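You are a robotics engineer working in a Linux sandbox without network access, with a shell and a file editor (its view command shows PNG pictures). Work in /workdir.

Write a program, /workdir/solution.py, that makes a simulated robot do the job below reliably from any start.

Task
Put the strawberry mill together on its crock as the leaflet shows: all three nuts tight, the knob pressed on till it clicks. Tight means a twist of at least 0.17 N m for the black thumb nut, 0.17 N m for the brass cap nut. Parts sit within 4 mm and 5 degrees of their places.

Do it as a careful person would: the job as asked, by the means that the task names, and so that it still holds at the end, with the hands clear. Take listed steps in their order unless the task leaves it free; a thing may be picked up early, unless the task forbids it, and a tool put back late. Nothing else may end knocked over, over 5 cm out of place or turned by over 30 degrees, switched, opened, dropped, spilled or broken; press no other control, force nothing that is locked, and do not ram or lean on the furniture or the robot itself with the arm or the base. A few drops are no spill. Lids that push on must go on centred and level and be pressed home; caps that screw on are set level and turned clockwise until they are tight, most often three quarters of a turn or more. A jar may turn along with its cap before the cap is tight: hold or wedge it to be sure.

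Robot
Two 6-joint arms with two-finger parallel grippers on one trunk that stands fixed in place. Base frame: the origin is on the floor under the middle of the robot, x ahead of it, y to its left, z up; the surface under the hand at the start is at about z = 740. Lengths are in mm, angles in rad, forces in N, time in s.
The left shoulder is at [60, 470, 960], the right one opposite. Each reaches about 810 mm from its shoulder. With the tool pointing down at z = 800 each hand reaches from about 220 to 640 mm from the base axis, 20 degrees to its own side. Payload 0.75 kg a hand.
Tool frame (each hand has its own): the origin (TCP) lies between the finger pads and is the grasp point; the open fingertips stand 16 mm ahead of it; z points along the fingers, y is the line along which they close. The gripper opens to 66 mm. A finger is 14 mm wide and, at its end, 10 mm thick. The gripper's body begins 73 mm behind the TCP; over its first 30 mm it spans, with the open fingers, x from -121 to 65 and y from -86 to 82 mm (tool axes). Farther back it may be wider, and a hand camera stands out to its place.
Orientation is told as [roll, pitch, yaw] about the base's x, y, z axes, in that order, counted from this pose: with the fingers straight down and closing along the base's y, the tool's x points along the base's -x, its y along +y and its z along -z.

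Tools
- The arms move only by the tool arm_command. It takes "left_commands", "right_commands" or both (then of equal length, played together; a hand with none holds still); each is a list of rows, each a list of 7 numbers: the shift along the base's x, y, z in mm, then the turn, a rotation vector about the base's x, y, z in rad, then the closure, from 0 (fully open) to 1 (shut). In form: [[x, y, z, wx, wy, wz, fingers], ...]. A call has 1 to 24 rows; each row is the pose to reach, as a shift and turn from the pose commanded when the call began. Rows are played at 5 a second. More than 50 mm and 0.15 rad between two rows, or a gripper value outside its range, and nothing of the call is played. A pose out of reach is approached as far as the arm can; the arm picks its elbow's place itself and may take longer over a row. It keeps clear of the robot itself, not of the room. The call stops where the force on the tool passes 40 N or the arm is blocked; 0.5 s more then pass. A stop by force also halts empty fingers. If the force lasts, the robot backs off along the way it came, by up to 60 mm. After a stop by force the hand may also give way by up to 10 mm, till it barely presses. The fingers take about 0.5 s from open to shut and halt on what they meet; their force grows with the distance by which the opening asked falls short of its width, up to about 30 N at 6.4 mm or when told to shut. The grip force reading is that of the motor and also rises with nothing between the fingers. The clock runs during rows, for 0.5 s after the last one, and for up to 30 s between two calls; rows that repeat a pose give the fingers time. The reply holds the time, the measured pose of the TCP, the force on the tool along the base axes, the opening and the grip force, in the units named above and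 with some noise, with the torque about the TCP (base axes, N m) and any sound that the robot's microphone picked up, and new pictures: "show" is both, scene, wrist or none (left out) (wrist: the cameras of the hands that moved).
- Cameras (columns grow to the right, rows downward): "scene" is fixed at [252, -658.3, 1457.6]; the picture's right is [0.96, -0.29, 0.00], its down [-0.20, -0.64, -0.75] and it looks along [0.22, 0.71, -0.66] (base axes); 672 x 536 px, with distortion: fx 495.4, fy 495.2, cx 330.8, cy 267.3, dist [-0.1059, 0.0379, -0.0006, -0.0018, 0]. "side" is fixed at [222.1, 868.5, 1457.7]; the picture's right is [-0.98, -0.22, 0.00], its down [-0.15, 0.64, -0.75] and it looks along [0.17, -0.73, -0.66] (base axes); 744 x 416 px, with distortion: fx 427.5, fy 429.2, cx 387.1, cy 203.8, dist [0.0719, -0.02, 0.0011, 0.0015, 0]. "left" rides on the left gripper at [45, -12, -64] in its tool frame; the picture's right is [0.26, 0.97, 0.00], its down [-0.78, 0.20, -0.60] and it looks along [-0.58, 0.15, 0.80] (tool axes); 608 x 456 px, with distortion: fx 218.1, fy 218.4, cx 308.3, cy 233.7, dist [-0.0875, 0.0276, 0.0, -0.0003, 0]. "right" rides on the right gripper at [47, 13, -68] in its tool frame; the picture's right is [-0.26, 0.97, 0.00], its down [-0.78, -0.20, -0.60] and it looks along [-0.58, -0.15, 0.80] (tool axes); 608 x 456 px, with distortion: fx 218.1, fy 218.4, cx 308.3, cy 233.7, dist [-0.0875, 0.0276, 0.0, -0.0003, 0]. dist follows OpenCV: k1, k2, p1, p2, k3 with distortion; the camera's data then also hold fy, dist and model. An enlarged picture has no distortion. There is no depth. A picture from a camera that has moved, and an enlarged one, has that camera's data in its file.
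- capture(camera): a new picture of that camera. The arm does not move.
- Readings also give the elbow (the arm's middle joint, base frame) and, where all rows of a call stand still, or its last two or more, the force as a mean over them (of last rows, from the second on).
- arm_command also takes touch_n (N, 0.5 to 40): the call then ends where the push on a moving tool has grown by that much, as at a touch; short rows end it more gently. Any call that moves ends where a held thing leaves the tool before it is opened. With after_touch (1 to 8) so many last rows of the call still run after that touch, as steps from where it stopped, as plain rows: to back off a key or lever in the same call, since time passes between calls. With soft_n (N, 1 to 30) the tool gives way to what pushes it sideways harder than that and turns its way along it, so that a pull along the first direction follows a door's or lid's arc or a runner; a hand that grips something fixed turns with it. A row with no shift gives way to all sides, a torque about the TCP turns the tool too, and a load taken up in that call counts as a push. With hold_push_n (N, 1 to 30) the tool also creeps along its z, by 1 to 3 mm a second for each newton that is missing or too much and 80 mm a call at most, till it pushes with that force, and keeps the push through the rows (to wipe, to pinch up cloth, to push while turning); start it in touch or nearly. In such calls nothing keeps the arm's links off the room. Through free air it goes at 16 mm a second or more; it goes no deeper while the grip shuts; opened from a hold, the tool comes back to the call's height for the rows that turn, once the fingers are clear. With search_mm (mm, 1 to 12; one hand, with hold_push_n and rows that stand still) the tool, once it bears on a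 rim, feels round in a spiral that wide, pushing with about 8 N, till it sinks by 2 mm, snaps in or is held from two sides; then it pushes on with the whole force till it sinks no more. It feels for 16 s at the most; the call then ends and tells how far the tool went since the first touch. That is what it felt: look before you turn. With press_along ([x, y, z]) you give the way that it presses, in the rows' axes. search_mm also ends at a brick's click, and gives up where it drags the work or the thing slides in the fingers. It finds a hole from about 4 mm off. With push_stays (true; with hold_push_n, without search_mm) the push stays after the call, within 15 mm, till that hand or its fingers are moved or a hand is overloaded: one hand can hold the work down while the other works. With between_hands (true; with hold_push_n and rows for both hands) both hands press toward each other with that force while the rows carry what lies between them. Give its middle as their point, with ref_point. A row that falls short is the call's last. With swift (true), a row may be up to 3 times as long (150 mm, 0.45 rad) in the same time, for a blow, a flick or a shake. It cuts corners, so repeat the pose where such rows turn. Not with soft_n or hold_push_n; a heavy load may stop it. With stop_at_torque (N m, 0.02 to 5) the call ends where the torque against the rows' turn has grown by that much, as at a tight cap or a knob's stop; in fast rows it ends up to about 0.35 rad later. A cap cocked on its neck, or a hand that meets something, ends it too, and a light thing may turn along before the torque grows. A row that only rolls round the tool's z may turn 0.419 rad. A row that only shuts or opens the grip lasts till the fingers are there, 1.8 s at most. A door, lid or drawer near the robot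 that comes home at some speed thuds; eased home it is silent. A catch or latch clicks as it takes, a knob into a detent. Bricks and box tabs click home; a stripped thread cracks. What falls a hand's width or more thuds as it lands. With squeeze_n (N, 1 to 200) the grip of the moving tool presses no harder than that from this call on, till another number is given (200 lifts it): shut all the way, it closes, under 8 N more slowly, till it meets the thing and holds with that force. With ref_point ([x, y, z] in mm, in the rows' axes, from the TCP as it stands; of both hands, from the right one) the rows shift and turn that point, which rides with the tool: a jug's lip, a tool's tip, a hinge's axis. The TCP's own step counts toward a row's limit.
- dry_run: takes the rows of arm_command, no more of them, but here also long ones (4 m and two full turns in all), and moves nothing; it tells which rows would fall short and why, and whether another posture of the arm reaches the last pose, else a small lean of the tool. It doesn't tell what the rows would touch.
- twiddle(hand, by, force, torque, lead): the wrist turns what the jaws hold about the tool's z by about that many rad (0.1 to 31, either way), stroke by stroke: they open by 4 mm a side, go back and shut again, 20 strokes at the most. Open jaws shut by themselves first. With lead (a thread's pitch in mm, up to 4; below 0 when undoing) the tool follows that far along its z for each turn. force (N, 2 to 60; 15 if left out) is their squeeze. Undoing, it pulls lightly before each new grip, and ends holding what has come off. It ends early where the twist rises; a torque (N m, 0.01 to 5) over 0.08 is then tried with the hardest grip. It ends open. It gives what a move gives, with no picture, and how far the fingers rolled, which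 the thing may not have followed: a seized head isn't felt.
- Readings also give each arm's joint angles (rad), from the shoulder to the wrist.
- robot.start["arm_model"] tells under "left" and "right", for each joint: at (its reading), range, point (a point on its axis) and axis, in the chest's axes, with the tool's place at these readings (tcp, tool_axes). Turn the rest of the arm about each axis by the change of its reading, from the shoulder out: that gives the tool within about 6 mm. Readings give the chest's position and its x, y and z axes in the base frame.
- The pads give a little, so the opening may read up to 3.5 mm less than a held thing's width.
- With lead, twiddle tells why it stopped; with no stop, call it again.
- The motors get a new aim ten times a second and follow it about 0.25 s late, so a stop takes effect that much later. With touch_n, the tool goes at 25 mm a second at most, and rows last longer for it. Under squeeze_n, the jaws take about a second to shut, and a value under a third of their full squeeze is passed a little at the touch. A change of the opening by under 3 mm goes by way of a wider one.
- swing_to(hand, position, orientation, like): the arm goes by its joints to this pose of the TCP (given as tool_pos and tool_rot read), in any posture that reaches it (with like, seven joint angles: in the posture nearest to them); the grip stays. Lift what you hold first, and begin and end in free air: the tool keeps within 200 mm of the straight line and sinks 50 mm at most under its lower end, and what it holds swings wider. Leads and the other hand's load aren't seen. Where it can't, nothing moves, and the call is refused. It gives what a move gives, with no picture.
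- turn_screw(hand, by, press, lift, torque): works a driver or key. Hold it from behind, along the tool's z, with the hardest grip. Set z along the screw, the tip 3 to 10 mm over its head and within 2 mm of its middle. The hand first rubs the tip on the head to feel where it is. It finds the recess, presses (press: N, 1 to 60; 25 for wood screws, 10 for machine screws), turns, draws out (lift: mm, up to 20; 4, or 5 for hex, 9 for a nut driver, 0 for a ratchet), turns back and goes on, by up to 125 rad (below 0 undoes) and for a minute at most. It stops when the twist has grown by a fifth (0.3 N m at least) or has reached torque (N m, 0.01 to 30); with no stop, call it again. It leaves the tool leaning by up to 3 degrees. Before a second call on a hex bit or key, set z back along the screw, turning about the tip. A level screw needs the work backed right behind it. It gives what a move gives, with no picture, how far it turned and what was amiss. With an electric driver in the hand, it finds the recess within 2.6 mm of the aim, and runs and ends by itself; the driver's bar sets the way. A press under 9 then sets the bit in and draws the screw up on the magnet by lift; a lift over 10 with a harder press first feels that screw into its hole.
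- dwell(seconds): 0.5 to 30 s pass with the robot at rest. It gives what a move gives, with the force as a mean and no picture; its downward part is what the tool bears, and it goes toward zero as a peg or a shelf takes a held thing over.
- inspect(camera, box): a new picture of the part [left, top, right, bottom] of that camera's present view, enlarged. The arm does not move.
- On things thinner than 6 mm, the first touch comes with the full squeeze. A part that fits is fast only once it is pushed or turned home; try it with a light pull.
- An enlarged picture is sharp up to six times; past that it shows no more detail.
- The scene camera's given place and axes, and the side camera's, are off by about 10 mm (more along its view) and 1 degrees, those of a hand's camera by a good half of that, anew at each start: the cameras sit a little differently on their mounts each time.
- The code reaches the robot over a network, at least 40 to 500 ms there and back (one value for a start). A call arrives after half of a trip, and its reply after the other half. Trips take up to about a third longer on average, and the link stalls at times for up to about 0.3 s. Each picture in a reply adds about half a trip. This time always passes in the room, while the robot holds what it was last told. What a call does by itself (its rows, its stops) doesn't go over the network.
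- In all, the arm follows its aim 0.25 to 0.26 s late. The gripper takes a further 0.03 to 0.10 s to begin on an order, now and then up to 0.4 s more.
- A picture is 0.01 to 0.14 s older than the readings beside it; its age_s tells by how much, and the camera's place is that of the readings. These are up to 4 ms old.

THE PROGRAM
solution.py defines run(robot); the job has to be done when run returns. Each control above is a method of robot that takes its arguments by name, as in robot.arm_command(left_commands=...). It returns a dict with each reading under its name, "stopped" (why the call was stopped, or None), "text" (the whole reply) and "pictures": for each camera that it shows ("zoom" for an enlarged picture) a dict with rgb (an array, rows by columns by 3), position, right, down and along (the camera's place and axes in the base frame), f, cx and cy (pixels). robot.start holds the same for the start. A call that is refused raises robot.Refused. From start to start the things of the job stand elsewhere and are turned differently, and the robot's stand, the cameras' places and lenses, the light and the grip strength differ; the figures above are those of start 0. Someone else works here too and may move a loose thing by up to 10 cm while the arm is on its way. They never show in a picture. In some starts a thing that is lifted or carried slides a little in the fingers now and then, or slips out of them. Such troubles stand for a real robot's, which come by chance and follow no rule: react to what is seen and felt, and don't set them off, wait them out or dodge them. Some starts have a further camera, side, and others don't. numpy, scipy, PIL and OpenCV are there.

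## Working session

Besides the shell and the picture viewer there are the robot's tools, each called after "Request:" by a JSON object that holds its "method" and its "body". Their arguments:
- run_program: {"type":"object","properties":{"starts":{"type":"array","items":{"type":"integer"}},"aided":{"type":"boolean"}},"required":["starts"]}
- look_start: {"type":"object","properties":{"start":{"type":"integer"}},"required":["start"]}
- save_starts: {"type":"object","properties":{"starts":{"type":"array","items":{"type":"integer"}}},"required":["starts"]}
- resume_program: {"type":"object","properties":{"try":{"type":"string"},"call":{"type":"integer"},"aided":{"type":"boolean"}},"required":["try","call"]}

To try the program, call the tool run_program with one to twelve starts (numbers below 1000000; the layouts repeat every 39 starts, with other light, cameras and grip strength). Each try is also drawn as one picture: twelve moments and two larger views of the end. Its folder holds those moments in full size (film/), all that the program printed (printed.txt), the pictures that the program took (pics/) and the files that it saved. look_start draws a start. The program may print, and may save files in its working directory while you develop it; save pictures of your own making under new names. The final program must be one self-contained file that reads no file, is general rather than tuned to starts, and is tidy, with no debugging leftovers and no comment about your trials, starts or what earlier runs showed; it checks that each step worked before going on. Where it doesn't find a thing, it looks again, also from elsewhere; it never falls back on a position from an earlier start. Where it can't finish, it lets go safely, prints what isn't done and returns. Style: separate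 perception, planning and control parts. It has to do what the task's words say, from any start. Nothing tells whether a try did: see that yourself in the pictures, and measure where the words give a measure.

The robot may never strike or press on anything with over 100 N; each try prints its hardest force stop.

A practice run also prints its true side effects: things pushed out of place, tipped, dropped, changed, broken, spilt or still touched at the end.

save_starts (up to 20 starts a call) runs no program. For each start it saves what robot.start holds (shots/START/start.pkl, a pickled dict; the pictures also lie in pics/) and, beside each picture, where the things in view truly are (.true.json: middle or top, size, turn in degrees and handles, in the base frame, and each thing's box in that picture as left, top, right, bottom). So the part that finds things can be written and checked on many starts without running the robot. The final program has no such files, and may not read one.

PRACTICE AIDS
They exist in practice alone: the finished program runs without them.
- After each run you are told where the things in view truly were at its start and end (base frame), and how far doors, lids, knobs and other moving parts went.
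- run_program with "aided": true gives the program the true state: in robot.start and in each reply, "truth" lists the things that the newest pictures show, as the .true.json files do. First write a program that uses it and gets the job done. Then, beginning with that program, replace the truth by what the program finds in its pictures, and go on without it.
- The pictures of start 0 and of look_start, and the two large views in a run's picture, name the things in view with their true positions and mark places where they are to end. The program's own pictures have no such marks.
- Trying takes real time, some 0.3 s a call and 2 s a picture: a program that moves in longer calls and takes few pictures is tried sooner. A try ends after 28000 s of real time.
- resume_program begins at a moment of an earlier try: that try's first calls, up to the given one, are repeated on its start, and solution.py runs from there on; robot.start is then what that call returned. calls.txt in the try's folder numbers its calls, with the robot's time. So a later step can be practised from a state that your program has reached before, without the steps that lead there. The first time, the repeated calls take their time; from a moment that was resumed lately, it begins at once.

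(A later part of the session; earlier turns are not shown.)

```bash
cd /workdir; cat src/40_plan.py
```

```text
# =============================================================================
# Planning
# =============================================================================

TIP = 16.0              # how far the fingertips stand ahead of the TCP
FINGER_HALF = 7.0       # half a finger's width
FULL_GAP = 66.0
SET_DOWN_RISE = 25.0
HOVER = 45.0            # how far from a grasp the hand stops to look
CROCK_RADIUS = 69.0
UPRIGHT_REACH = 552.0   # how far from its shoulder an upright hand can work on the mill
SCREWS = ('nut', 'second nut', 'cap')
UPRIGHT = (*SCREWS, 'knob')     # the parts that only an upright hand can put on
ANY_LEAN = np.pi
AMPLE_ROOM, SCANT_ROOM = 7.0, 3.5   # between a finger and its surroundings
NUDGE = 18.0            # how far a part is slid in one go


class World:
    """Where everything stands."""

    def __init__(self):
        self.things = {}    # name -> Body; a held part is not among them
        self.table = None   # the edges of the table top, as line equations

    def put(self, name, frame):
        self.things[name] = Body(SHAPES[name], frame)

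    def frame(self, name):
        return self.things[name].frame

    def others(self, *names):
        return [body for name, body in self.things.items() if name not in names]

    def support(self, point):
        """The height of the table or the tray under a point."""
        return TABLE + TRAY_FLOOR * any(np.all(np.abs(carry(inverse(body.frame), point)[:2]) < TRAY_HALF)
                                        for name, body in self.things.items() if 'tray' in name)

    def floor_plan(self, *without):
        """What stands up from the table or a tray, seen from above, as a search tree."""
        points = np.vstack([carry(b.frame, b.shape.cloud(5.0)) for b in self.others(*without)])
        return cKDTree(points[points[:, 2] > TABLE + TRAY_FLOOR + 4, :2])

    def move(self, names, move):
        for name in names:
            self.things[name] = self.things[name].moved(move)

    def clearance(self, cloud, without=(), most=20.0):
        """The least room left around some points, each with a radius."""
        points, radii = cloud[:, :3], cloud[:, 3]
        low, high, least = points.min(0), points.max(0), min(most, np.min(points[:, 2] - radii) - TABLE)
        for body in self.others(*without):
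            tree = body.shape.surface()
            centre = carry(body.frame, (tree.mins + tree.maxes) / 2)
            if norm(centre - np.clip(centre, low, high)) < norm(tree.maxes - tree.mins) / 2 + most + radii.max():
                least = min(least, np.min(body.distances(points, most + radii.max()) - radii))
        return least


def box_cloud(low, high, spacing):
    axes = [np.linspace(a, b, int((b - a) / spacing) + 2) for a, b in zip(low, high)]
    points = np.stack(np.meshgrid(*axes), -1).reshape(-1, 3)
    return points[np.any((points == low) | (points == high), axis=1)]


def with_radius(points, radius):
    return np.c_[points, np.broadcast_to(radius, len(points))]


def finger_cloud(side):
    """The room that a finger takes up.  Its end is blunter than it looks."""
    end, root = box_cloud((-FINGER_HALF, 0, -8), (FINGER_HALF, 10, TIP), 3), FINGERS[side].cloud(6.0)
    return np.vstack([with_radius(end * (1, side, 1), 0.0), with_radius(root[root[:, 2] <= -8], 2.0)])


FINGER_CLOUDS = {side: finger_cloud(side) for side in FINGERS}
PALM_CLOUD = with_radius(np.vstack([box_cloud((-26, -86, -105), (26, 86, -73), 10),
                                    box_cloud((-121, -25, -115), (-26, 25, -73), 10),
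                                    box_cloud((26, -32, -105), (65, 32, -66), 10),
                                    box_cloud((-32, -32, -230), (32, 32, -105), 16)]), 5.0)


def placed(frame, cloud):
    return np.c_[carry(frame, cloud[:, :3]), cloud[:, 3]]


def hand_cloud(gap):
    return np.vstack([PALM_CLOUD] + [cloud + (0, side * gap / 2, 0, 0) for side, cloud in FINGER_CLOUDS.items()])


def sweep_cloud(opening, width):
    """The open hand, and the room that its fingertips pass through as they shut on a part."""
    return np.vstack([hand_cloud(opening)] + [cloud[cloud[:, 2] > 6] + (0, side * gap / 2, 0, 0)
                                              for gap in np.arange(width + 5, opening - 2, 8)
                                              for side, cloud in FINGER_CLOUDS.items()])


def forearm_cloud(arm, joints):
    elbow, _, wrist = arm.chain.forward(joints)[2][2:5]
    return with_radius(wrist + np.outer(np.arange(0, 200, 25), unit(elbow - wrist)), 38.0)


def part_cloud(name):
    shape = SHAPES[name]
    return with_radius(shape.cloud(max(3.0, 5 * shape.spacing)), 0.0)


def pointing(yaw, lean, sway=0.0):
    """The tool's axes when it leans out along a compass direction, its camera on the inner side."""
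    return about_z(yaw) @ turn([sway, -lean, 0]) @ FINGERS_DOWN


class Grasp:
    """A way to hold a part: the tool's pose in the part's frame, and the part's width there."""

    def __init__(self, centre, yaw, lean, width, bite, cost=0.0, pad=2.5):
        axes = pointing(yaw, lean)
        lift = bite * (np.cos(lean) - 1) + (FINGER_HALF + 0.5) * abs(np.sin(lean)) - pad * np.sin(lean)
        self.tool = pose(np.array(centre) + max(lift, 0) * UP - axes @ (pad, 0, TIP - bite), axes)
        self.width, self.lean, self.cost = width, lean, cost + 2.0 * lean ** 2


def grasps_of(name):
    """The ways to hold a part that stands as it does in the mill."""
    around, both = np.arange(24) * 15 * DEG, (0, np.pi)
    leans = np.array([0, 12, 24, 35, 43, 50]) * DEG
    either = np.array([0, 12, 24, 35, 45, -12, -24]) * DEG
    if name == 'crock':
        return [Grasp((k * 91, 0, 102), yaw, lean, 43.8, 9) for k in (1, -1) for yaw in both for lean in either]
    if name == 'hopper':
        return [Grasp((k * STUD_X, 0, 54.4), yaw + np.pi / 2, lean, 5.8, 5)
                for k in (1, -1) for yaw in both for lean in either]
    if name == 'bar':
        return [Grasp((x, 0, 3), yaw, lean, 26, bite, 0.1 / bite + abs(x) / 16)
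                for x in (0, 24, -24) for yaw in both for lean in either for bite in (6, 2)]
    if name == 'crank':
        return ([Grasp((26, 0, 4.5), yaw, lean, 20.2, 3) for yaw in both for lean in either]
                + [Grasp((CRANK_ARM, 0, 17), yaw, lean, 8, 6, 2.5, 0) for yaw in around for lean in leans])
    height, width, bite = dict(sieve=(12, 11, 7), paddle=(42, 12, 10), nut=(9.5, 25, 4), cap=(11, 23, 5),
                               knob=(22, 22, 10))[name.split()[-1]]
    return [Grasp((0, 0, height), yaw, lean, width, bite, pad=2.5 * np.sin(lean)) for yaw in around for lean in leans]


CRANK_HOLD = Grasp((53, 0, 5.8), np.pi, 80 * DEG, 18.6, 6)


def strain(arm, joints):
    """How awkward a posture is."""
    wrist = carry(arm.chain.forward(joints)[0], (0, 0, -WRIST_TO_TCP))
    return (max(0.0, norm(wrist - arm.shoulder) - 540) ** 2 / 4000 + 0.5 * joints[3] ** 2
            + 0.05 * joints[5] ** 2 + 3 * max(0.0, 0.7 - abs(joints[4])) ** 2 + 12 * max(0.0, joints[1] - 1.1))


class Station:
    """A pose at which an arm can open or shut its fingers on a part."""

    def __init__(self, arm, tool, above, opening, room, cost):
        self.arm, self.tool, self.above, self.opening = arm, tool, above, opening
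        self.room, self.cost = room, cost   # room is what the fingers have to spare beside them


class Transfer:
    """A part's way in one hand from where it is to a goal."""

    def __init__(self, name, grasp, pick, place, goal):
        self.name, self.grasp, self.pick, self.place, self.goal = name, grasp, pick, place, goal
        self.arm, self.cost = pick.arm, grasp.cost + pick.cost + place.cost


def within_reach(arm, tool):
    return norm(tool[:3, 3] - WRIST_TO_TCP * tool[:3, 2] - arm.shoulder) < ARM_STRETCH + 10


class Planner:
    """Chooses grasps, places and ways through the room."""

    def __init__(self, world, arms):
        self.world, self.arms = world, arms
        self.shunned = []   # the parts' names and the stations at which picking them went wrong

    def station(self, arm, name, frame, grasp, rise=None, without=()):
        """Check a grasp on a part at frame.  The hand comes along its fingers, or straight down from rise."""
        tool = frame @ grasp.tool
        above = tool @ pose((0, 0, -HOVER)) if rise is None else shifted(tool, rise * UP)
        postures = []
        for stop in (tool, above, shifted(tool, 25 * UP)):
            postures.append(arm.calibration.joints_for(stop))
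            if postures[-1] is None:
                return None
        if self.world.clearance(forearm_cloud(arm, postures[0]), [name]) < 5:
            return None
        best, part = None, Body(SHAPES[name], frame)
        for extra in (22, 14, 8, 5):
            opening = min(grasp.width + extra, FULL_GAP)
            hand, cloud = placed(tool, hand_cloud(opening)), placed(tool, sweep_cloud(opening, grasp.width))
            if (np.min(part.distances(hand[:, :3], 12) - hand[:, 3]) < 0.3
                    or self.world.clearance(cloud, [name, *without], 5) < 0.3
                    or self.world.clearance(placed(above, hand_cloud(opening)), [name, *without], 5) < 4):
                continue
            room = self.world.clearance(cloud + (0, 0, 5, 0), [name, *without], AMPLE_ROOM)
            crowding = 0.12 * (AMPLE_ROOM - room) ** 2
            if best is None or crowding + (4 / extra) ** 2 < best.cost:
                best = Station(arm, tool, above, opening, room, crowding + (4 / extra) ** 2)
            if crowding < 0.05:
                break
        if best is not None:
            best.cost += max(strain(arm, joints) for joints in postures)
            best.cost += sum(n == name and s.arm is arm and norm(turn_of(inverse(s.tool) @ tool)) < 20 * DEG
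                             and norm(s.tool[:3, 3] - tool[:3, 3]) < 30 for n, s in self.shunned)
        return best

    def transfer(self, name, start, goals, rise, lean=ANY_LEAN, limit=np.inf, arms=None):
        """The best way to bring a part from start to one of the goals in one go, or None."""
        best = None
        if any(self.world.clearance(placed(shifted(start, up * UP), part_cloud(name)), [name], 3) < 2 for up in (40, 70, 100)):
            return None
        for arm in arms or self.arms:
            places = {}
            for grasp in sorted((g for g in grasps_of(name) if abs(g.lean) <= lean), key=lambda g: g.cost):
                if grasp.cost > limit:
                    break
                if not any(within_reach(arm, goal @ grasp.tool) for goal in goals):
                    continue
                pick = self.station(arm, name, start, grasp)
                for goal in goals if pick and grasp.cost + pick.cost < limit else ():
                    key = np.round(goal @ grasp.tool + 1e-4, 2).tobytes()
                    if key not in places:
                        places[key] = self.station(arm, name, goal, grasp, rise)
                    if places[key] and grasp.cost + pick.cost + places[key].cost < limit:
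                        best = Transfer(name, grasp, pick, places[key], goal)
                        limit = best.cost - 0.02
        return best

    def finger_room(self, name):
        """The room for the fingers in the best grasp on a part, up to what will do; below 0 if there is no grasp."""
        frame, best = self.world.frame(name), -1.0
        for grasp, arm in itertools.product(sorted(grasps_of(name), key=lambda g: g.cost), self.arms):
            station = within_reach(arm, frame @ grasp.tool) and self.station(arm, name, frame, grasp)
            best = max(best, station.room) if station else best
            if best >= SCANT_ROOM:
                break
        return best

    def way_out(self, name):
        """How the shut fingertips can slide a low round part towards the open, or None."""
        world, frame = self.world, self.world.frame(name)
        if name not in SCREWS or frame[2, 3] > TABLE + 10 or tilt_of(frame) > 5 * DEG:
            return None
        ways = np.array([heading(angle) for angle in np.arange(36) * 10 * DEG])
        rooms = world.floor_plan(name).query(frame[:2, 3] + ways[:, None, :2] * np.arange(0, 40, 3.0)[:, None])[0]
        scores = np.minimum(rooms, 40).mean(1) * (rooms.min(1) > min(rooms[0, 0], 15) - 0.7)
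        if scores.max() < rooms[0, 0] + 2:
            return None
        way, top, best = NUDGE * ways[scores.argmax()], SHAPES[name].edges[:, 2].max(), None
        for lean, yaw, arm in itertools.product(np.arange(0, 50, 8) * DEG, np.arange(12) * 30 * DEG, self.arms):
            behind = -3 * bool(lean) * unit(way) @ frame[:3, :3]
            grasp = Grasp(behind + (top + 2) * UP, yaw, lean, 0, 0, pad=FINGER_HALF * bool(lean))
            tool = frame @ grasp.tool
            stops = tool @ pose((0, 0, -HOVER)), tool, shifted(tool, way)
            postures = [arm.calibration.joints_for(stop) for stop in stops]
            if (all(joints is not None for joints in postures)
                    and all(world.clearance(placed(stop, hand_cloud(0)), [name], 4) > 3.5 for stop in stops)):
                station = Station(arm, tool, stops[0], 0, AMPLE_ROOM, max(strain(arm, joints) for joints in postures) / 2)
                plan = Transfer(name, grasp, station, station, shifted(frame, way))
                best = plan if best is None or plan.cost < best.cost else best
        return best

    def neighbours(self, name, fixed):
        """The small loose parts close to a part, the closest first."""
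        points = placed(self.world.frame(name), part_cloud(name))[:, :3]
        gaps = {other: body.distances(points, 35).min() for other, body in self.world.things.items()
                if other.split()[-1] in LOOKS and other not in (name, 'hopper', *fixed)}
        return sorted((other for other in gaps if gaps[other] < 35), key=gaps.get)

    def nearest(self, point):
        return min(self.arms, key=lambda arm: norm(point - arm.shoulder))

    def spots(self, name, arms, avoid):
        """Free places for a part, each in all its turns; first those that suit the arms and are far from some points."""
        world, footprint = self.world, part_cloud(name)[::7, :3]
        plan, avoid = world.floor_plan(name), cKDTree(np.array(avoid)[:, :2])
        grid = np.stack(np.meshgrid(np.arange(200, 700, 10), np.arange(-600, 600, 10), TABLE), -1).reshape(-1, 3)
        grid = grid[(inside(world.table, grid) > 35) & (plan.query(grid[:, :2])[0] > 28)]
        away = avoid.query(grid[:, :2])[0] - np.linalg.norm(footprint[:, :2], axis=1).max()
        cost = 1.5 * np.maximum(160 - away, 0) + np.maximum(50 - plan.query(grid[:, :2])[0], 0)
        for arm, weight in arms:
            distance = np.linalg.norm((grid - arm.shoulder)[:, :2], axis=1)
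            cost = cost + weight * np.maximum(distance - 530, 0) + np.maximum(300 - distance, 0) + 0.02 * distance
        found = []
        for point in grid[away > 90][np.argsort(cost[away > 90])]:
            if all(norm(point - other) > 35 for other in found):
                frames = [standing(*point[:2], world.support(point), yaw) for yaw in np.arange(12) * 30 * DEG]
                frames = [f for f in frames if plan.query(carry(f, footprint)[:, :2])[0].min() > 15
                          and inside(world.table, carry(f, footprint)).min() > 15]
                if frames:
                    found.append(point)
                    yield frames

    def relay(self, name, goals, rise, lean, limit=np.inf):
        """The first leg of the best way to bring a part to a goal by way of a free spot, or None.

        The first leg is the less delicate one, so its cost counts half.
        """
        start, best = self.world.frame(name), None
        giver, taker = self.nearest(start[:3, 3]), self.nearest(goals[0][:3, 3])
        spots = self.spots(name, [(giver, 1), (taker, 1 if lean == ANY_LEAN else 3)], [self.world.frame('crock')[:3, 3]])
        spots = (frames for frames in spots if norm(frames[0][:3, 3] - start[:3, 3]) > 30)
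        for count, frames in enumerate(itertools.islice(spots, 10)):
            for choice in [[frame] for frame in frames] if name in ('bar', 'crank') else [frames]:
                second = self.transfer(name, choice[0], goals, rise, lean, limit, [taker])
                first = second and self.transfer(name, start, choice, SET_DOWN_RISE, limit=2 * (limit - second.cost))
                if first:
                    best, limit = first, first.cost / 2 + second.cost - 0.1
            if best and (count > 1 or limit < 1.5):
                break
        return best

    def next_leg(self, name, goals, rise, lean):
        """The transfer that takes a part to one of the goals, or else to a spot from where that is easier."""
        if self.finger_room(name) < 0:
            return None
        start = self.world.frame(name)
        direct = self.transfer(name, start, goals, rise, lean, 8.0)
        if direct and direct.cost < 2.4:
            return direct
        return (self.relay(name, goals, rise, lean, direct.cost - 0.4 if direct else np.inf) or direct
                or lean and self.transfer(name, start, goals, rise) or self.relay(name, goals, rise, ANY_LEAN))

    def aside(self, name, taker, avoid):
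        """The best way to move a part away from some points, to where an arm can take it later; or None."""
        if self.finger_room(name) < 0:
            return None
        start, best = self.world.frame(name), None
        spots = self.spots(name, [(self.nearest(start[:3, 3]), 1), (taker, 2)], avoid)
        for frames in itertools.islice(spots, 10):
            best = self.transfer(name, start, frames, SET_DOWN_RISE, limit=best.cost - 1 if best else np.inf) or best
            if best and best.cost < 2.4:
                break
        return best

    def resting_place(self, arm, avoid):
        """Where an arm can put down what it holds, and how far it may open there; at worst straight below."""
        grasp = copy.copy(grasps_of(arm.held)[0])
        grasp.tool, grasp.width = inverse(arm.grip), arm.gap + 1
        for frames in itertools.islice(self.spots(arm.held, [(arm, 3)], avoid), 30):
            places = [(frame, self.station(arm, arm.held, frame, grasp, SET_DOWN_RISE)) for frame in frames]
            if any(station for _, station in places):
                frame, station = min((place for place in places if place[1]), key=lambda place: place[1].cost)
                return frame, station.opening
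        return shifted(arm.load, -35 * UP), arm.gap + 10

    def awkwardness(self, places, yaws, steps):
        """How ill a crock at these places and turns suits the screwing that is still to be done."""
        shoulders = np.array([arm.shoulder[:2] for arm in self.arms])

        def reach(points):
            distance = np.linalg.norm(points[..., None, :] - shoulders, axis=-1).min(-1)
            return (np.maximum(distance - 490, 0) / 50) ** 2 + 0.5 * np.maximum(distance - UPRIGHT_REACH, 0)

        cost = reach(places) + 0 * yaws
        for name, side in (('nut', 1), ('second nut', -1)):
            if name in steps:
                stud = reach(places + side * STUD_X * np.stack([np.cos(yaws), np.sin(yaws)], -1))
                cost = cost + (stud if name == steps[0] else np.minimum(stud, 4))
        if 'cap' in steps:
            holder = shoulders[np.linalg.norm(places[..., None, :] - shoulders, axis=-1).argmax(-1)] - places
            off_bar = np.abs(wrap(np.arctan2(holder[..., 1], holder[..., 0]) - yaws, np.pi))
            cost = cost + (np.maximum(50 * DEG - off_bar, 0) / (20 * DEG)) ** 2
            cost = cost + (np.maximum(np.abs(np.linalg.norm(holder, axis=-1) - 690) - 80, 0) / 40) ** 2
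        return cost

    def workplace(self, steps, mill, clear_of=None):
        """The best pose to drag the crock to, with the parts in its way; None if it stands well enough.

        With clear_of, what counts most is that a hand can get at that part.
        """
        world, start = self.world, self.world.frame('crock')
        here, yaws = start[:2, 3], yaw_of(start) + np.arange(-9, 9) * 10 * DEG
        small = [name for name in world.things if name.split()[-1] in LOOKS and name not in mill + ['hopper', 'bar']]
        grid = np.stack(np.meshgrid(np.arange(250, 620, 8.0), np.arange(-300, 300, 8.0)), -1).reshape(-1, 2)
        grid = np.vstack([here, grid[inside(world.table, grid) > 78]])
        ways = here + (grid - here)[:, None] * np.linspace(0, 1, 12)[:, None]
        room = world.floor_plan(*mill, *small).query(ways)[0]
        free = room.min(1) >= min(CROCK_RADIUS + 6, room[0, 0] - 1)
        cost = 0.002 * np.linalg.norm(grid - here, axis=1) + (np.maximum(95 - room[:, -1], 0) / 25) ** 2
        blocking = {}
        for name in small:
            gaps = cKDTree(placed(world.frame(name), part_cloud(name))[:, :2]).query(ways)[0]
            blocking[name] = (gaps.min(1) < min(CROCK_RADIUS + 15, gaps[0, 0] - 1)) | (gaps[:, -1] < min(125, gaps[0, 0] - 1))
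            cost += blocking[name] * (0.8 + 2 * (gaps[0, 0] < 110))
            cost += 0.3 * (grid[:, 1] * world.frame(name)[1, 3] < 0) * (name in UPRIGHT)
        awkwardness = self.awkwardness(grid[:, None], yaws, steps)
        if clear_of:
            part = world.frame(clear_of)[:3, 3]
            approach = np.linspace(part, part + 130 * unit(self.nearest(part).shoulder - part), 8)[:, :2]
            cost += (np.maximum(210 - cKDTree(approach).query(grid)[0], 0) / 25) ** 2 + 50 * blocking.get(clear_of, 0)
            awkwardness = np.minimum(awkwardness, 6)
        cost = cost[:, None] + awkwardness + 0.3 * np.abs(yaws - yaw_of(start))
        k, j = np.unravel_index(np.argmin(np.where(free[:, None], cost, np.inf)), cost.shape)
        log('workplace', grid[k], yaws[j] / DEG, cost[k, j], 'now', cost[0, 9], self.awkwardness(grid[k], yaws[j], steps))  #dev
        if cost[0, 9] < cost[k, j] + 1:
            return None
        return standing(*grid[k], start[2, 3], yaws[j]), [name for name in small if blocking[name][k]]

    def drag(self, goal, mill):
        """The hold that takes the crock farthest on its way to a pose, or None."""
        start = self.world.frame('crock')
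        way, best = difference(start, goal, start[:3, 3]), None
        for arm, grasp in itertools.product(self.arms, grasps_of('crock')):
            pick = self.station(arm, 'crock', start, grasp, without=mill)
            for share in (1, 0.8, 0.6, 0.4) if pick else ():
                end = move_about(start[:3, 3], share * way) @ start
                place = self.station(arm, 'crock', end, grasp, without=mill)
                if place and arm.line(end @ grasp.tool, start @ grasp.tool):
                    plan = Transfer('crock', grasp, pick, place, end)
                    plan.cost += 8 * (1 - share) - unit(grasp.tool[:2, 3] @ start[:2, :2].T) @ way[:2] / 200
                    best = plan if best is None or plan.cost < best.cost else best
                    break
        return best

    def crank_turn(self, arm, axis_frame):
        """The turn of the crank at which an arm can best hold it from the side."""
        shaft, bar = axis_frame[:3, 3], yaw_of(self.world.frame('bar'))
        towards = bearing(arm.shoulder - shaft)

        def cost(yaw):
            stops = [standing(*shaft, yaw) @ CRANK_HOLD.tool @ pose((0, 0, -back)) for back in (0, 100)]
            return (abs(wrap(yaw - towards)) + 4 * max(0.0, 55 * DEG - abs(wrap(yaw - bar, np.pi)))
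                    + 10 * any(arm.calibration.joints_for(tool) is None for tool in stops))
        return min(towards + spaced(45 * DEG, 5 * DEG), key=cost)

    def route(self, arm, goal):
        """Joint waypoints to a tool pose: up, across and down, no higher than need be.  None if there are none."""
        cloud = hand_cloud(arm.gap)
        if arm.held:
            cloud = np.vstack([cloud, placed(arm.grip, part_cloud(arm.held))])

        def room(joints):
            return self.world.clearance(np.vstack([placed(arm.calibration.tool(joints), cloud), forearm_cloud(arm, joints)]), most=16)

        def passable(a, b, given, margin, growth):
            """Whether a leg keeps a margin; less will do near its ends, where only so much room is given."""
            span = difference(arm.calibration.tool(a), arm.calibration.tool(b), arm.calibration.tool(a)[:3, 3])
            length = norm(span[:3]) + 150 * np.abs(a - b).max()
            shares = np.linspace(0, 1, int(length / 18) + 2)
            for share in shares[np.argsort(np.abs(shares - 0.5))]:
                allowed = min(margin, given[0] + growth * share * length, given[1] + growth * (1 - share) * length)
                if room(a + share * (b - a)) < allowed - 1:
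                    return False
            return True

        @functools.cache
        def raised(which, height, margin):
            """Joints over the start or the end; at full stretch the hand comes inward or leans out as it rises."""
            tool = arm.calibration.tool(ends[which])
            out = unit((tool[:3, 3] - arm.shoulder) * (1, 1, 0))
            for inward, lean in ((0, 0), (20, 0), (40, 0), (0, 0.15), (70, 0), (0, 0.3)):
                joints = arm.calibration.joints_for(pose(tool[:3, 3] + height * UP - inward * out,
                                                         turn(lean * np.cross(out, UP)) @ tool[:3, :3]))
                if joints is not None and passable(ends[which], joints, (rooms[which], margin), margin, 0):
                    return joints
            return None

        ends = arm.joints, arm.calibration.joints_for(goal)
        if ends[1] is None:
            return None
        rooms = [room(joints) for joints in ends]
        heights = sorted(itertools.product((0, 25, 60, 100, 150, 200), repeat=2), key=sum)
        for (across, rising), (up, down) in itertools.product(((14, 14), (9, 2)), heights):
            first, last = raised(0, up, rising) if up else ends[0], raised(1, down, rising) if down else ends[1]
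            if (first is not None and last is not None
                    and passable(first, last, (across if up else rooms[0], across if down else rooms[1]), across, 0.2)):
                return [first] * bool(up) + [last] * bool(down) + [ends[1]]
        return None

    def viewpoint(self, arm, point, distance=170.0, lean=10 * DEG, sway=0.0, roll=0.0):
        """A free tool pose from which the camera sees a point beyond the fingertips, or None."""
        for back, extra in itertools.product((0, 40, 80), np.arange(0, 60, 5) * DEG):
            axes = pointing(bearing(point - arm.shoulder), lean + extra, sway) @ about_z(-roll)
            tool = pose(point - axes @ (-10, arm.calibration.mount[1, 3], distance + back), axes)
            if arm.calibration.joints_for(tool) is not None and self.world.clearance(placed(tool, hand_cloud(FULL_GAP))) > 15:
                return tool
        return None

    def vantage(self, arm, bodies, blockers):
        """A tool pose nearby from which the held part leaves the camera a good view of some bodies."""
        cloud = np.vstack([hand_cloud(arm.gap), placed(arm.grip, part_cloud(arm.held))])
        room, best = min(self.world.clearance(placed(arm.tool, cloud)), 10), (np.inf, arm.tool)
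        for aside, count, up in ((0, 1, 0), (35, 8, 10), (65, 8, 30)):
            for way in np.arange(count) * 2 * np.pi / count:
                tool = shifted(arm.tool, aside * heading(way) + up * UP)
                if aside and (not arm.line(tool) or self.world.clearance(placed(tool, cloud)) < room):
                    continue
                held = [Body(SHAPES[arm.held], shifted(tool @ arm.grip, 4 * heading(k * np.pi / 2))) for k in range(4)]
                blur = vagueness(arm.lens_at(tool), bodies, fingers_at(tool, arm.gap) + held + blockers)
                best = min(best, (blur + aside / 300, tool), key=lambda found: found[0])
            if best[0] < 0.9:
                break
        log('vantage', best[0], (best[1] - arm.tool)[:3, 3].round())  #dev
        return best[1]
```

```bash
cd /workdir; cat src/50_arm.py src/60_skills.py
```

```text
# =============================================================================
# Control
# =============================================================================

class Setback(Exception):
    """A step did not go as planned."""


STIFFNESS = np.array([43, 265, 227, 10.4, 37, 10.4])        # of the joints, N m per rad
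DROOP = np.array([0, 22, 11, 0, 0, 0]) * 1e-3               # how far each joint hangs below its aim
LEAST_STEP = np.array([0.3, 1.5, 1.5, 0.6, 0.3, 0.8]) * 1e-3
FAST, SLOW = dict(step=120, sweep=0.4, swift=True), dict(step=18, sweep=0.06)     # paces at which the hand rolls
TOUCH = 13.0            # an upward force that the joints' friction does not explain


class Friction:
    """How far each joint's aim must lead for it to move, learnt by a Kalman filter as the arm moves."""
    USUAL = np.array([4.5, 13, 5, 2.5, 1.5, 4.5]) * 1e-3
    SCATTER = np.array([0.8, 3, 4, 1, 4, 1]) * 1e-3

    def __init__(self):
        self.band = self.USUAL.copy()
        self.lead = np.zeros(6)
        self.doubt = np.array([np.diag([0.01, band / 3]) ** 2 for band in self.band])

    def forget(self):
        self.lead = np.zeros(6)
        self.doubt[:, 0, 0] += 0.02 ** 2

    def learn(self, last_leg, travel):
        """Take in a move through free air."""
        self.doubt[:, 0, 0] += (0.1 * self.SCATTER + 8 * travel * self.SCATTER) ** 2
        self.doubt[:, 1, 1] += (0.02 * self.band) ** 2
        for k in range(6):
            slid = abs(last_leg[k]) > 1.5 * self.SCATTER[k]
            if slid or abs(self.lead[k]) > self.band[k]:
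                way = np.array([1, np.sign(last_leg[k] if slid else self.lead[k])])
                gain = self.doubt[k] @ way / (way @ self.doubt[k] @ way + self.SCATTER[k] ** 2)
                offset, wider = gain * (self.lead[k] - way[1] * self.band[k])
                self.lead[k] -= offset
                self.band[k] = np.clip(self.band[k] + wider, 0.4 * self.USUAL[k], 2.2 * self.USUAL[k])
                self.doubt[k] -= np.outer(gain, way @ self.doubt[k])


class Link:
    """The robot, and its latest readings."""

    def __init__(self, robot):
        self.robot = robot
        self.readings = dict(robot.start)
        self.clicked = False    # whether a catch was heard since this was last cleared

    def call(self, control, **arguments):
        try:
            reply = getattr(self.robot, control)(**arguments)
        except self.robot.Refused as refusal:
            raise Setback(f'the robot refused a move ({refusal})') from refusal
        self.readings.update(reply)
        heard = str(reply.get('heard'))
        self.clicked = self.clicked or 'click' in heard or 'snap' in heard
        return reply


class Arm:
    """One arm, moved joint by joint so that friction and softness are allowed for."""

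    def __init__(self, link, side):
        self.link, self.side = link, side
        start = link.robot.start
        chest = pose(start['chest position'], Rotation.from_matrix(np.transpose(start['chest axes'])).as_matrix())
        self.chain = Chain(start['arm_model'][side], chest)
        self.calibration = Calibration(self.chain)
        self.lens = Picture(start['pictures'][side])
        self.calibration.note_mount(self.read_tool, self.lens.told)
        self.shoulder = self.chain.shoulder
        self.friction = Friction()
        self.idle_torques = [0.11]          # what rolling the open hand has taken, in N m
        self.closure = 0.0
        self.clear_view = None              # the pixels that the open fingers leave free
        self.held, self.grip = None, None   # the part in the fingers, and its pose in the tool's frame
        self.joints = self.reading('joint angles')[self.chain.used]
        self.take_readings()

    def reading(self, name):
        return np.array(self.link.readings[f'{self.side}_{name}'])

    @property
    def read_tool(self):
        return pose(self.reading('tool_pos'), Rotation.from_euler('xyz', self.reading('tool_rot')).as_matrix() @ FINGERS_DOWN)

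    @property
    def tool(self):
        return self.calibration.tool(self.joints)

    @property
    def gap(self):
        return float(self.reading('finger_gap'))

    @property
    def load(self):
        """The pose of the held part."""
        return self.tool @ self.grip

    @property
    def roll(self):
        """The last joint's angle, counted anticlockwise as the hand's camera sees it."""
        return float(self.chain.roll_sign * self.joints[5])

    @property
    def twist(self):
        """The clockwise torque that the upright hand gives beyond its wrist's friction, in N m."""
        return float(self.reading('ft_torque')[2] - np.median(self.idle_torques))

    def take_readings(self, read_tool=None):
        coarse = self.reading('joint angles')[self.chain.used]
        exact = self.chain.solve(self.read_tool if read_tool is None else read_tool, coarse)
        joints = coarse if exact is None else exact
        self.friction.lead = self.friction.lead + self.joints - joints
        self.joints = joints

    def lens_at(self, tool):
        """The hand's camera at a pose of the tool, to tell what it would see."""
        self.lens.frame = tool @ self.calibration.mount
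        return self.lens

    def photograph(self, points=None):
        """A picture from the hand's camera, enlarged to some points if they are given."""
        if points is None:
            picture = Picture(self.link.call('capture', camera=self.side)['pictures'][self.side])
        else:
            size = np.array([self.lens.width, self.lens.height])
            pixels = np.clip(self.lens_at(self.tool).project(points), 0, size)
            half = np.maximum(np.ptp(pixels, axis=0) / 2 + 6, size / 12)
            middle = np.clip((pixels.min(0) + pixels.max(0)) / 2, size / 12, size - size / 12)
            box = [int(v) for v in np.r_[np.maximum(middle - half, 0), np.minimum(middle + half, size)]]
            picture = Picture(self.link.call('inspect', camera=self.side, box=box)['pictures']['zoom'])
        self.calibration.note_mount(self.read_tool, picture.told)
        self.take_readings(picture.told @ inverse(self.calibration.told_mount))
        picture.side, picture.joints, picture.frame = self.side, self.joints, self.tool @ self.calibration.mount
        return picture

    def send(self, changes, free=True, step=40.0, sweep=0.135, **options):
        """Change the joints' aims by each of the given amounts in turn; True unless the robot stopped.

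        A row moves the tool by step mm and turns it by sweep at the most, and the motion starts and ends gently.
        """
        start, before = self.joints - DROOP + self.friction.lead, self.joints
        corners = start + np.vstack([np.zeros(6), changes])
        path = np.vstack([corners[:1]] + [np.linspace(a, b, int(np.abs(a - b).max() / 0.05) + 2)[1:]
                                          for a, b in zip(corners, corners[1:])])
        frames = [self.chain.forward(joints)[0] for joints in path]
        legs = [difference(a, b, a[:3, 3]) for a, b in zip(frames, frames[1:])]
        covered = np.cumsum([0] + [max(norm(d[:3]), norm(d[3:]) * step / sweep, 1e-6) for d in legs])
        marks = [0.0]
        while marks[-1] < covered[-1]:
            marks.append(marks[-1] + min(step, 10 + 0.8 * marks[-1], 1.5 + 0.55 * (covered[-1] - marks[-1])))
        aims = [self.chain.forward(np.array([np.interp(mark, covered, column) for column in path.T]))[0] for mark in marks]
        for first in range(0, len(aims) - 1, 24):
            base = aims[first]
            rows = [[*map(float, difference(base, aim, base[:3, 3])), self.closure] for aim in aims[first + 1:first + 25]]
            reply = self.link.call('arm_command', **{f'{self.side}_commands': rows}, **options)
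            if reply['stopped']:
                break
        self.take_readings()
        moved = self.joints - before
        self.friction.lead = self.friction.lead + changes[-1]
        if reply['stopped']:
            self.friction.forget()
            if self.held and 'left the tool' in reply['stopped']:
                raise Setback(f'the {self.held} slipped out of the fingers')
        elif free:
            self.friction.learn(moved if len(changes) == 1 else moved - changes[-2] + np.sign(moved) * self.friction.band,
                                np.abs(moved[:5]).max())
        return not reply['stopped']

    def follow(self, waypoints, force=None, **options):
        """Go through some joint readings, with the aims leading by the friction's band and by a force at the end."""
        changes, last = [], self.joints
        for joints in waypoints:
            effort = np.zeros(6) if force is None or joints is not waypoints[-1] else self.lead_for(force)
            way = joints - last + effort
            lead = np.sign(way) * self.friction.band * (np.abs(way) > LEAST_STEP)
            changes.append(joints - self.joints + effort + lead - self.friction.lead)
            last = joints
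        return self.send(changes, **options)

    def line(self, goal, start=None):
        """Joint readings along the straight way to a tool pose, or None."""
        tool, joints = (self.tool, self.joints) if start is None else (start, self.calibration.joints_for(start))
        waypoints = []
        way = difference(tool, goal, tool[:3, 3])
        count = int(max(norm(way[:3]) / 30, norm(way[3:]) / 0.12)) + 1
        for k in range(count):
            joints = self.calibration.joints_for(move_about(tool[:3, 3], way * (k + 1) / count) @ tool, joints)
            if joints is None or np.any(np.abs(joints - self.chain.limits.mean(1)) > np.ptp(self.chain.limits, axis=1) / 2):
                return None
            waypoints.append(joints)
        return waypoints

    def glide(self, goal, **options):
        waypoints = self.line(goal)
        return waypoints is not None and self.follow(waypoints, **options)

    def settle(self, goal, point=(0, 0, 12.0), within=0.4, height=1.5, tries=8):
        """Bring the tool to a pose, and a point that rides with it very near its place.

        The big joints stick, so the wrist alone makes up the last millimetres.
        """
        wrist = (0, 0, -WRIST_TO_TCP)
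        for _ in range(tries):
            tool = self.tool
            centre = carry(tool, point)
            error = difference(tool, goal, centre)
            if norm(carry(goal, wrist)[:2] - carry(tool, wrist)[:2]) > 2.5 + within or abs(error[2]) > height:
                if not self.glide(goal, step=15) or self.reading('contact_force')[2] > TOUCH:
                    raise Setback('the hand cannot get to its place')
            elif norm(error[:2]) > within or abs(error[5]) > 0.2 * DEG + within / 100:
                weights = np.array([1, 1, 0.2, 10, 10, 100])
                jacobian = self.chain.jacobian(self.joints, centre)[:, 3:] * weights[:, None]
                change = np.linalg.solve(jacobian.T @ jacobian + 10 ** 2 * np.eye(3), jacobian.T @ (error * weights))
                self.follow([self.joints + np.r_[0, 0, 0, change]])
            else:
                return True
        return False

    def lead_for(self, force):
        """How far the aims must run ahead of the joints for the tool to push with a force."""
        return self.chain.jacobian(self.joints, self.tool[:3, 3])[:3].T @ force / 1000 / STIFFNESS

    def ease(self):
        """Stop pushing on whatever the tool touches."""
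        return self.follow([self.joints], free=False, step=10)

    def roll_by(self, angle, **options):
        """Turn the last joint's aim alone; whatever push the other joints give stays."""
        done = self.send([np.eye(6)[5] * self.chain.roll_sign * angle], free=False, **options)
        if done and self.closure < 1 and abs(angle) > 1:
            self.idle_torques.append(abs(self.reading('ft_torque')[2]))
        return done

    def roll_to(self, angle, **options):
        return self.roll_by(angle - self.roll - self.chain.roll_sign * self.friction.lead[5], **options)

    def swing(self, joints):
        """Let the robot take the arm to some joint readings, even through the straight wrist."""
        tool, like = self.chain.forward(joints)[0], self.reading('joint angles')
        like[self.chain.used] = joints
        angles = Rotation.from_matrix(tool[:3, :3] @ FINGERS_DOWN).as_euler('xyz')
        reply = self.link.call('swing_to', hand=self.side, position=tool[:3, 3].tolist(), orientation=angles.tolist(),
                               like=like.tolist())
        self.take_readings()
        self.friction.forget()
        return not reply['stopped']

    def set_gap(self, gap, **options):
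        self.closure = float(np.clip(1 - gap / FULL_GAP, 0, 1))
        self.send([np.zeros(6)], free=False, **options)


# =============================================================================
# Skills: moving, looking and holding
# =============================================================================

GOOD_FIT, POOR_FIT = 0.45, 0.28
# How far a part may have moved in the fingers: on its way, and since a look a moment ago.
SLIDE, SLIGHT_SLIDE = Doubt(4, 3, 5 * DEG, 5 * DEG), Doubt(3, 2, 2 * DEG, 2 * DEG)


def levelled(name, frame):
    """The pose of a part with a slight tilt taken out, about the same middle."""
    if tilt_of(frame) > (5 if name in ('crank', 'bar', 'hopper') else 8) * DEG:
        return frame
    return turned_about(frame, carry(frame, SHAPES[name].middle), turn_between(frame[:3, 2], UP))


class Workshop:
    """The two arms in their world, and the skills that all steps share."""

    def __init__(self, robot):
        self.link = Link(robot)
        self.arms = [Arm(self.link, side) for side in ('left', 'right')]
        self.world = World()
        self.planner = Planner(self.world, self.arms)
        self.mill = ['crock']   # the parts that have been put together
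        self.missing = {}       # parts that are not where they were, with the last place at which they were seen
        self.latest = None      # the last part that a hand went for, and the station

    def other(self, arm):
        return self.arms[arm is self.arms[0]]

    def travel(self, arm, goal):
        if arm.shoulder[1] * (goal[1, 3] - arm.shoulder[1] / 2) < 0:
            self.park(self.other(arm))
        waypoints = self.planner.route(arm, goal)
        if waypoints is None:
            raise Setback('there is no free way for the hand')
        for joints in waypoints:
            if not arm.follow([joints]):
                raise Setback('the hand met something on its way')

    def park(self, arm):
        outward = 0.1 * np.sign(arm.shoulder[1])
        rest = pose(arm.shoulder + 260 * heading(outward) + 50 * UP, pointing(outward, 0.1))
        if arm.joints[4] < 0:
            joints = arm.calibration.joints_for(rest)
            arm.follow([joints * (1, 1, 1, 0, 0, 0) - (0, 0, 0, 0, 0.4, 0)])
            arm.swing(joints)
        if norm(arm.tool[:3, 3] - rest[:3, 3]) > 40:
            self.travel(arm, rest)

    def sight(self, arm, bodies, doubt, blockers=(), picture=None):
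        """Take a close picture of some bodies and find them in it."""
        if picture is None:
            points = np.vstack([carry(b.frame, b.shape.edges[::5, :3]) for b in bodies])
            if doubt.yaw > 1 and bodies[0].shape.period:
                middle = bodies[0].middle if doubt.pivot is None else doubt.pivot
                points = np.vstack([(points - middle) @ about_z(k) + middle for k in range(6)])
            picture = arm.photograph(np.vstack([points + way for way in np.vstack([np.eye(3), -np.eye(3)]) * doubt.shift]))
        fit = locate(picture, bodies, fingers_at(arm.tool, arm.gap) + list(blockers), doubt)
        fit.picture = picture
        return fit

    def in_view(self, arm, *without):
        """What may hide something from an arm's camera, apart from its fingers."""
        held = [Body(SHAPES[arm.held], arm.load)] if arm.held else []
        return held + [self.world.things[name] for name in self.mill if name not in without and name in self.world.things]

    def lose(self, name):
        self.missing[name] = self.world.frame(name)[:3, 3]
        raise Setback(f'the {name} is not where it was')

    def mill_in_view(self, arm):
        """The mill's large parts, which tell its pose, and what may hide them."""
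        names = [name for name in self.mill if name in ('hopper', 'bar')] or ['crock']
        return [self.world.things[name] for name in names], self.in_view(arm, *names)

    def look_at_mill(self, arm, doubt):
        """Bring the mill's pose up to date, from aside if a held part is in the way."""
        if arm.held:
            bodies, blockers = self.mill_in_view(arm)
            arm.glide(self.planner.vantage(arm, bodies, blockers[1:]), step=20)
        bodies, blockers = self.mill_in_view(arm)
        fit = self.sight(arm, bodies, doubt, blockers)
        if fit.score < POOR_FIT + 0.05:
            fit = max(fit, self.sight(arm, bodies, Doubt(25, 8, 1.5 * DEG, 12 * DEG), blockers), key=lambda f: f.score)
        if fit.score < POOR_FIT:
            self.lose('crock')
        self.world.move(self.mill, fit.move)

    def glance_at_mill(self, arm):
        """Correct the mill's place by what little of it shows from here."""
        bodies, blockers = self.mill_in_view(arm)
        fit = self.sight(arm, bodies, Doubt(3, 2, 0.7 * DEG, 0.1 * DEG), blockers)
        if fit.score > POOR_FIT + 0.05 and fit.count > 100:
            self.world.move(self.mill, fit.move)

    def approach(self, name, grasp, station):
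        """Bring the fingers to their place at a part, steering by pictures."""
        arm, self.latest = station.arm, (name, station)
        self.park(self.other(arm))
        arm.set_gap(station.opening)
        self.travel(arm, station.above)
        for doubt, back in ((Doubt(14, 7, 3 * DEG, 6 * DEG), 14), (Doubt(4, 3, 1.5 * DEG, 2 * DEG), 0)):
            if name == 'crock':
                self.look_at_mill(arm, doubt)
            else:
                part = self.world.things[name]
                fit = self.sight(arm, [part], doubt, self.in_view(arm))
                as_expected = norm(carry(fit.move, part.middle) - part.middle) < 4 and norm(turn_of(fit.move)) < 4 * DEG
                if fit.score < (POOR_FIT - 0.06 if as_expected else GOOD_FIT - 0.07 if back else POOR_FIT):
                    self.lose(name)
                self.world.put(name, levelled(name, fit.move @ self.world.frame(name)))
            goal = self.world.frame(name) @ grasp.tool @ pose((0, 0, -back))
            arm.settle(goal, within=1.5 if back else 0.8, height=3 if back else 1.0)
            log('at', back, (difference(arm.tool, goal, goal[:3, 3]) * SIX).round(1))  #dev
        if norm(carry(arm.tool, (0, 0, 12)) - carry(goal, (0, 0, 12))) > 3:
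            raise Setback(f'the fingers do not get to the {name}')

    def close_in(self, name, grasp, station):
        """Shut the fingers on a part."""
        arm = station.arm
        self.approach(name, grasp, station)
        arm.set_gap(0)
        log('shut', arm.gap, grasp.width)  #dev
        if not -4.5 < arm.gap - grasp.width < (2.0 if name == 'crock' else 1.0):
            arm.set_gap(station.opening)
            arm.glide(station.above, step=15)
            self.lose(name)

    def pick(self, transfer):
        arm, name = transfer.arm, transfer.name
        self.close_in(name, transfer.grasp, transfer.pick)
        arm.held, arm.grip = name, inverse(arm.tool) @ self.world.things.pop(name).frame
        arm.glide(shifted(arm.tool, 25 * UP), step=15)
        self.check_grip(arm, SLIDE)

    def check_grip(self, arm, doubt):
        """See how the held part sits in the fingers."""
        tool, held = arm.tool, Body(SHAPES[arm.held], arm.load)
        blockers = self.in_view(arm)[1:] if arm.held in ('sieve', 'paddle') else []
        if arm.gap > 2 and len(visible_edges(arm.lens_at(tool), [held], blockers + fingers_at(tool, arm.gap))) < 60:
            return
        fit = self.sight(arm, [held], doubt, blockers)
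        if fit.score < 0.4:
            wide = self.sight(arm, [held], Doubt(15, 10, 20 * DEG, 8 * DEG), blockers)
            fit = wide if wide.score > max(fit.score + 0.05, POOR_FIT + 0.05) else fit
        if fit.score < POOR_FIT - 0.04 or arm.gap < 2:
            raise Setback(f'the {arm.held} is not in the fingers')
        arm.grip = inverse(arm.tool) @ fit.move @ tool @ arm.grip
        log('grip', arm.gap, arm.grip[:3, 3], (arm.load[:2, 2] / DEG).round(1))  #dev

    def height(self, arm, seat):
        """How far the held part is above its seat."""
        return float((inverse(seat) @ arm.load)[2, 3])

    def hover(self, arm, seat, height, within):
        arm.settle(seat @ pose((0, 0, height)) @ inverse(arm.grip), arm.grip[:3, 3], within)
        log('hover', err(arm, seat))  #dev

    def lower(self, arm, seat, force=3.0, step=5.0, depth=6.0):
        """Lower the held part towards its seat till it rests on something; give its height."""
        pressing = False
        while True:
            before = self.height(arm, seat)
            goal = seat @ pose((0, 0, before - (1.5 if pressing else step))) @ inverse(arm.grip)
            arm.glide(goal, step=8, free=False, force=-force * UP if pressing else None)
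            height = self.height(arm, seat)
            log('down', pressing, err(arm, seat), arm.reading('contact_force').round())  #dev
            if (pressing and before - height < 0.7) or height < -depth:
                return height
            pressing = before - height < step / 2

    def set_down(self, arm, goal, opening):
        self.travel(arm, shifted(goal, SET_DOWN_RISE * UP) @ inverse(arm.grip))
        self.check_grip(arm, SLIDE)
        arm.glide(shifted(goal, 5 * UP) @ inverse(arm.grip), step=12)
        self.lower(arm, goal, 1.5)
        self.release(arm, opening, levelled(arm.held, arm.load))

    def release(self, arm, opening, frame):
        arm.ease()
        self.world.put(arm.held, frame)
        arm.held = None
        arm.set_gap(opening)
        arm.glide(shifted(arm.tool, 12 * UP) @ pose((0, 0, -20)), step=15)

    def withdraw(self, arm):
        """Take a hand away from whatever it is near or grips."""
        arm.ease()
        if arm.closure == 1:
            arm.set_gap(arm.gap + 16)
        if arm.joints[4] < 0:
            for back in (100, 50):
                if arm.glide(shifted(arm.tool @ pose((0, 0, -back)), 0.4 * back * UP), step=20):
                    break
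            self.park(arm)
        elif arm.tool[2, 3] < TABLE + 220:
            arm.glide(shifted(arm.tool, 15 * UP) @ pose((0, 0, -25)), step=15)

    def put_away(self, arm):
        """Put a held part down in a free place, or note that it has left the fingers."""
        name = arm.held
        arm.set_gap(0)
        if arm.gap < 2:
            self.missing[name], arm.held = arm.load[:3, 3], None
            return
        arm.ease()
        arm.glide(shifted(arm.tool, 30 * UP), step=12)
        with contextlib.suppress(Setback):
            self.check_grip(arm, SLIDE)
        crock, doubt = self.world.frame('crock')[:3, 3], 100 * ('crock' in self.missing)
        goal, opening = self.planner.resting_place(arm, [crock + doubt * heading(k * np.pi / 4) for k in range(8)])
        self.travel(arm, shifted(goal, 35 * UP) @ inverse(arm.grip))
        self.lower(arm, goal, 1.5)
        self.release(arm, opening, levelled(name, arm.load))

    def shift(self, transfer):
        """Move a part to another place on the table."""
        log('shift', transfer.name, transfer.arm.side, transfer.cost, transfer.goal[:3, 3])  #dev
        self.pick(transfer)
        self.set_down(transfer.arm, transfer.goal, transfer.place.opening)

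    def nudge(self, plan):
        """Slide a part along with the shut fingertips pressed on its top."""
        arm, name = plan.arm, plan.name
        way = (plan.goal - self.world.frame(name))[:3, 3]
        log('nudge', name, arm.side, plan.cost, plan.grasp.lean / DEG, way)  #dev
        self.approach(name, plan.grasp, plan.pick)
        arm.glide(shifted(arm.tool, -2 * UP), force=-5 * UP, free=False, step=6)
        start = arm.tool
        for push in (0.5, 1.5, 2.5, 3.5, 4.5, 6):
            arm.glide(shifted(start, way), force=push * unit(way) - 5 * UP, free=False, step=5)
            moved = (arm.tool - start)[:3, 3]
            log('slid', push, moved.round(1), arm.reading('contact_force').round(), [t[1:4] for t in truths([name.split()[-1], 'right tray'])])  #dev
            if moved @ unit(way) > 0.7 * norm(way):
                break
        self.world.move([name], pose(moved * (0.7, 0.7, 0)))
        arm.ease()
        arm.glide(shifted(arm.tool, 15 * UP) @ pose((0, 0, -25)), step=15)
        fit = self.sight(arm, [self.world.things[name]], Doubt(16, 4, 2 * DEG))
        if fit.score < GOOD_FIT - 0.07:
            self.lose(name)
        self.world.put(name, levelled(name, fit.move @ self.world.frame(name)))

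    def drag(self, plan):
        """Drag the crock, with what is on it, by one of its ears."""
        arm = plan.arm
        self.close_in('crock', plan.grasp, plan.pick)
        start, hold = self.world.frame('crock'), arm.tool
        way = difference(start, plan.goal, start[:3, 3]) * (1, 1, 0, 0, 0, 1)
        count = int(max(norm(way[:2]) / 20, abs(way[5]) / 0.1)) + 1
        for share in [*np.linspace(0, 1, count + 1)[1:], 1, 1]:
            joints = arm.calibration.joints_for(move_about(start[:3, 3], share * way) @ hold, arm.joints)
            if joints is None or not arm.send([joints - arm.joints], free=False, step=10) or arm.gap < 35:
                break
            log('drag', share, (difference(arm.tool, move_about(start[:3, 3], share * way) @ hold, arm.tool[:3, 3]) * SIX).round(1), arm.gap)  #dev
        arm.ease()
        end = arm.tool @ inverse(hold) @ start
        self.world.move(self.mill, standing(*end[:2, 3], start[2, 3], yaw_of(end)) @ inverse(start))
        arm.set_gap(FULL_GAP)
        arm.glide(arm.tool @ pose((0, 0, -50)), step=20)
        self.look_at_mill(arm, Doubt(25, 5, 1.5 * DEG, 20 * DEG))
```

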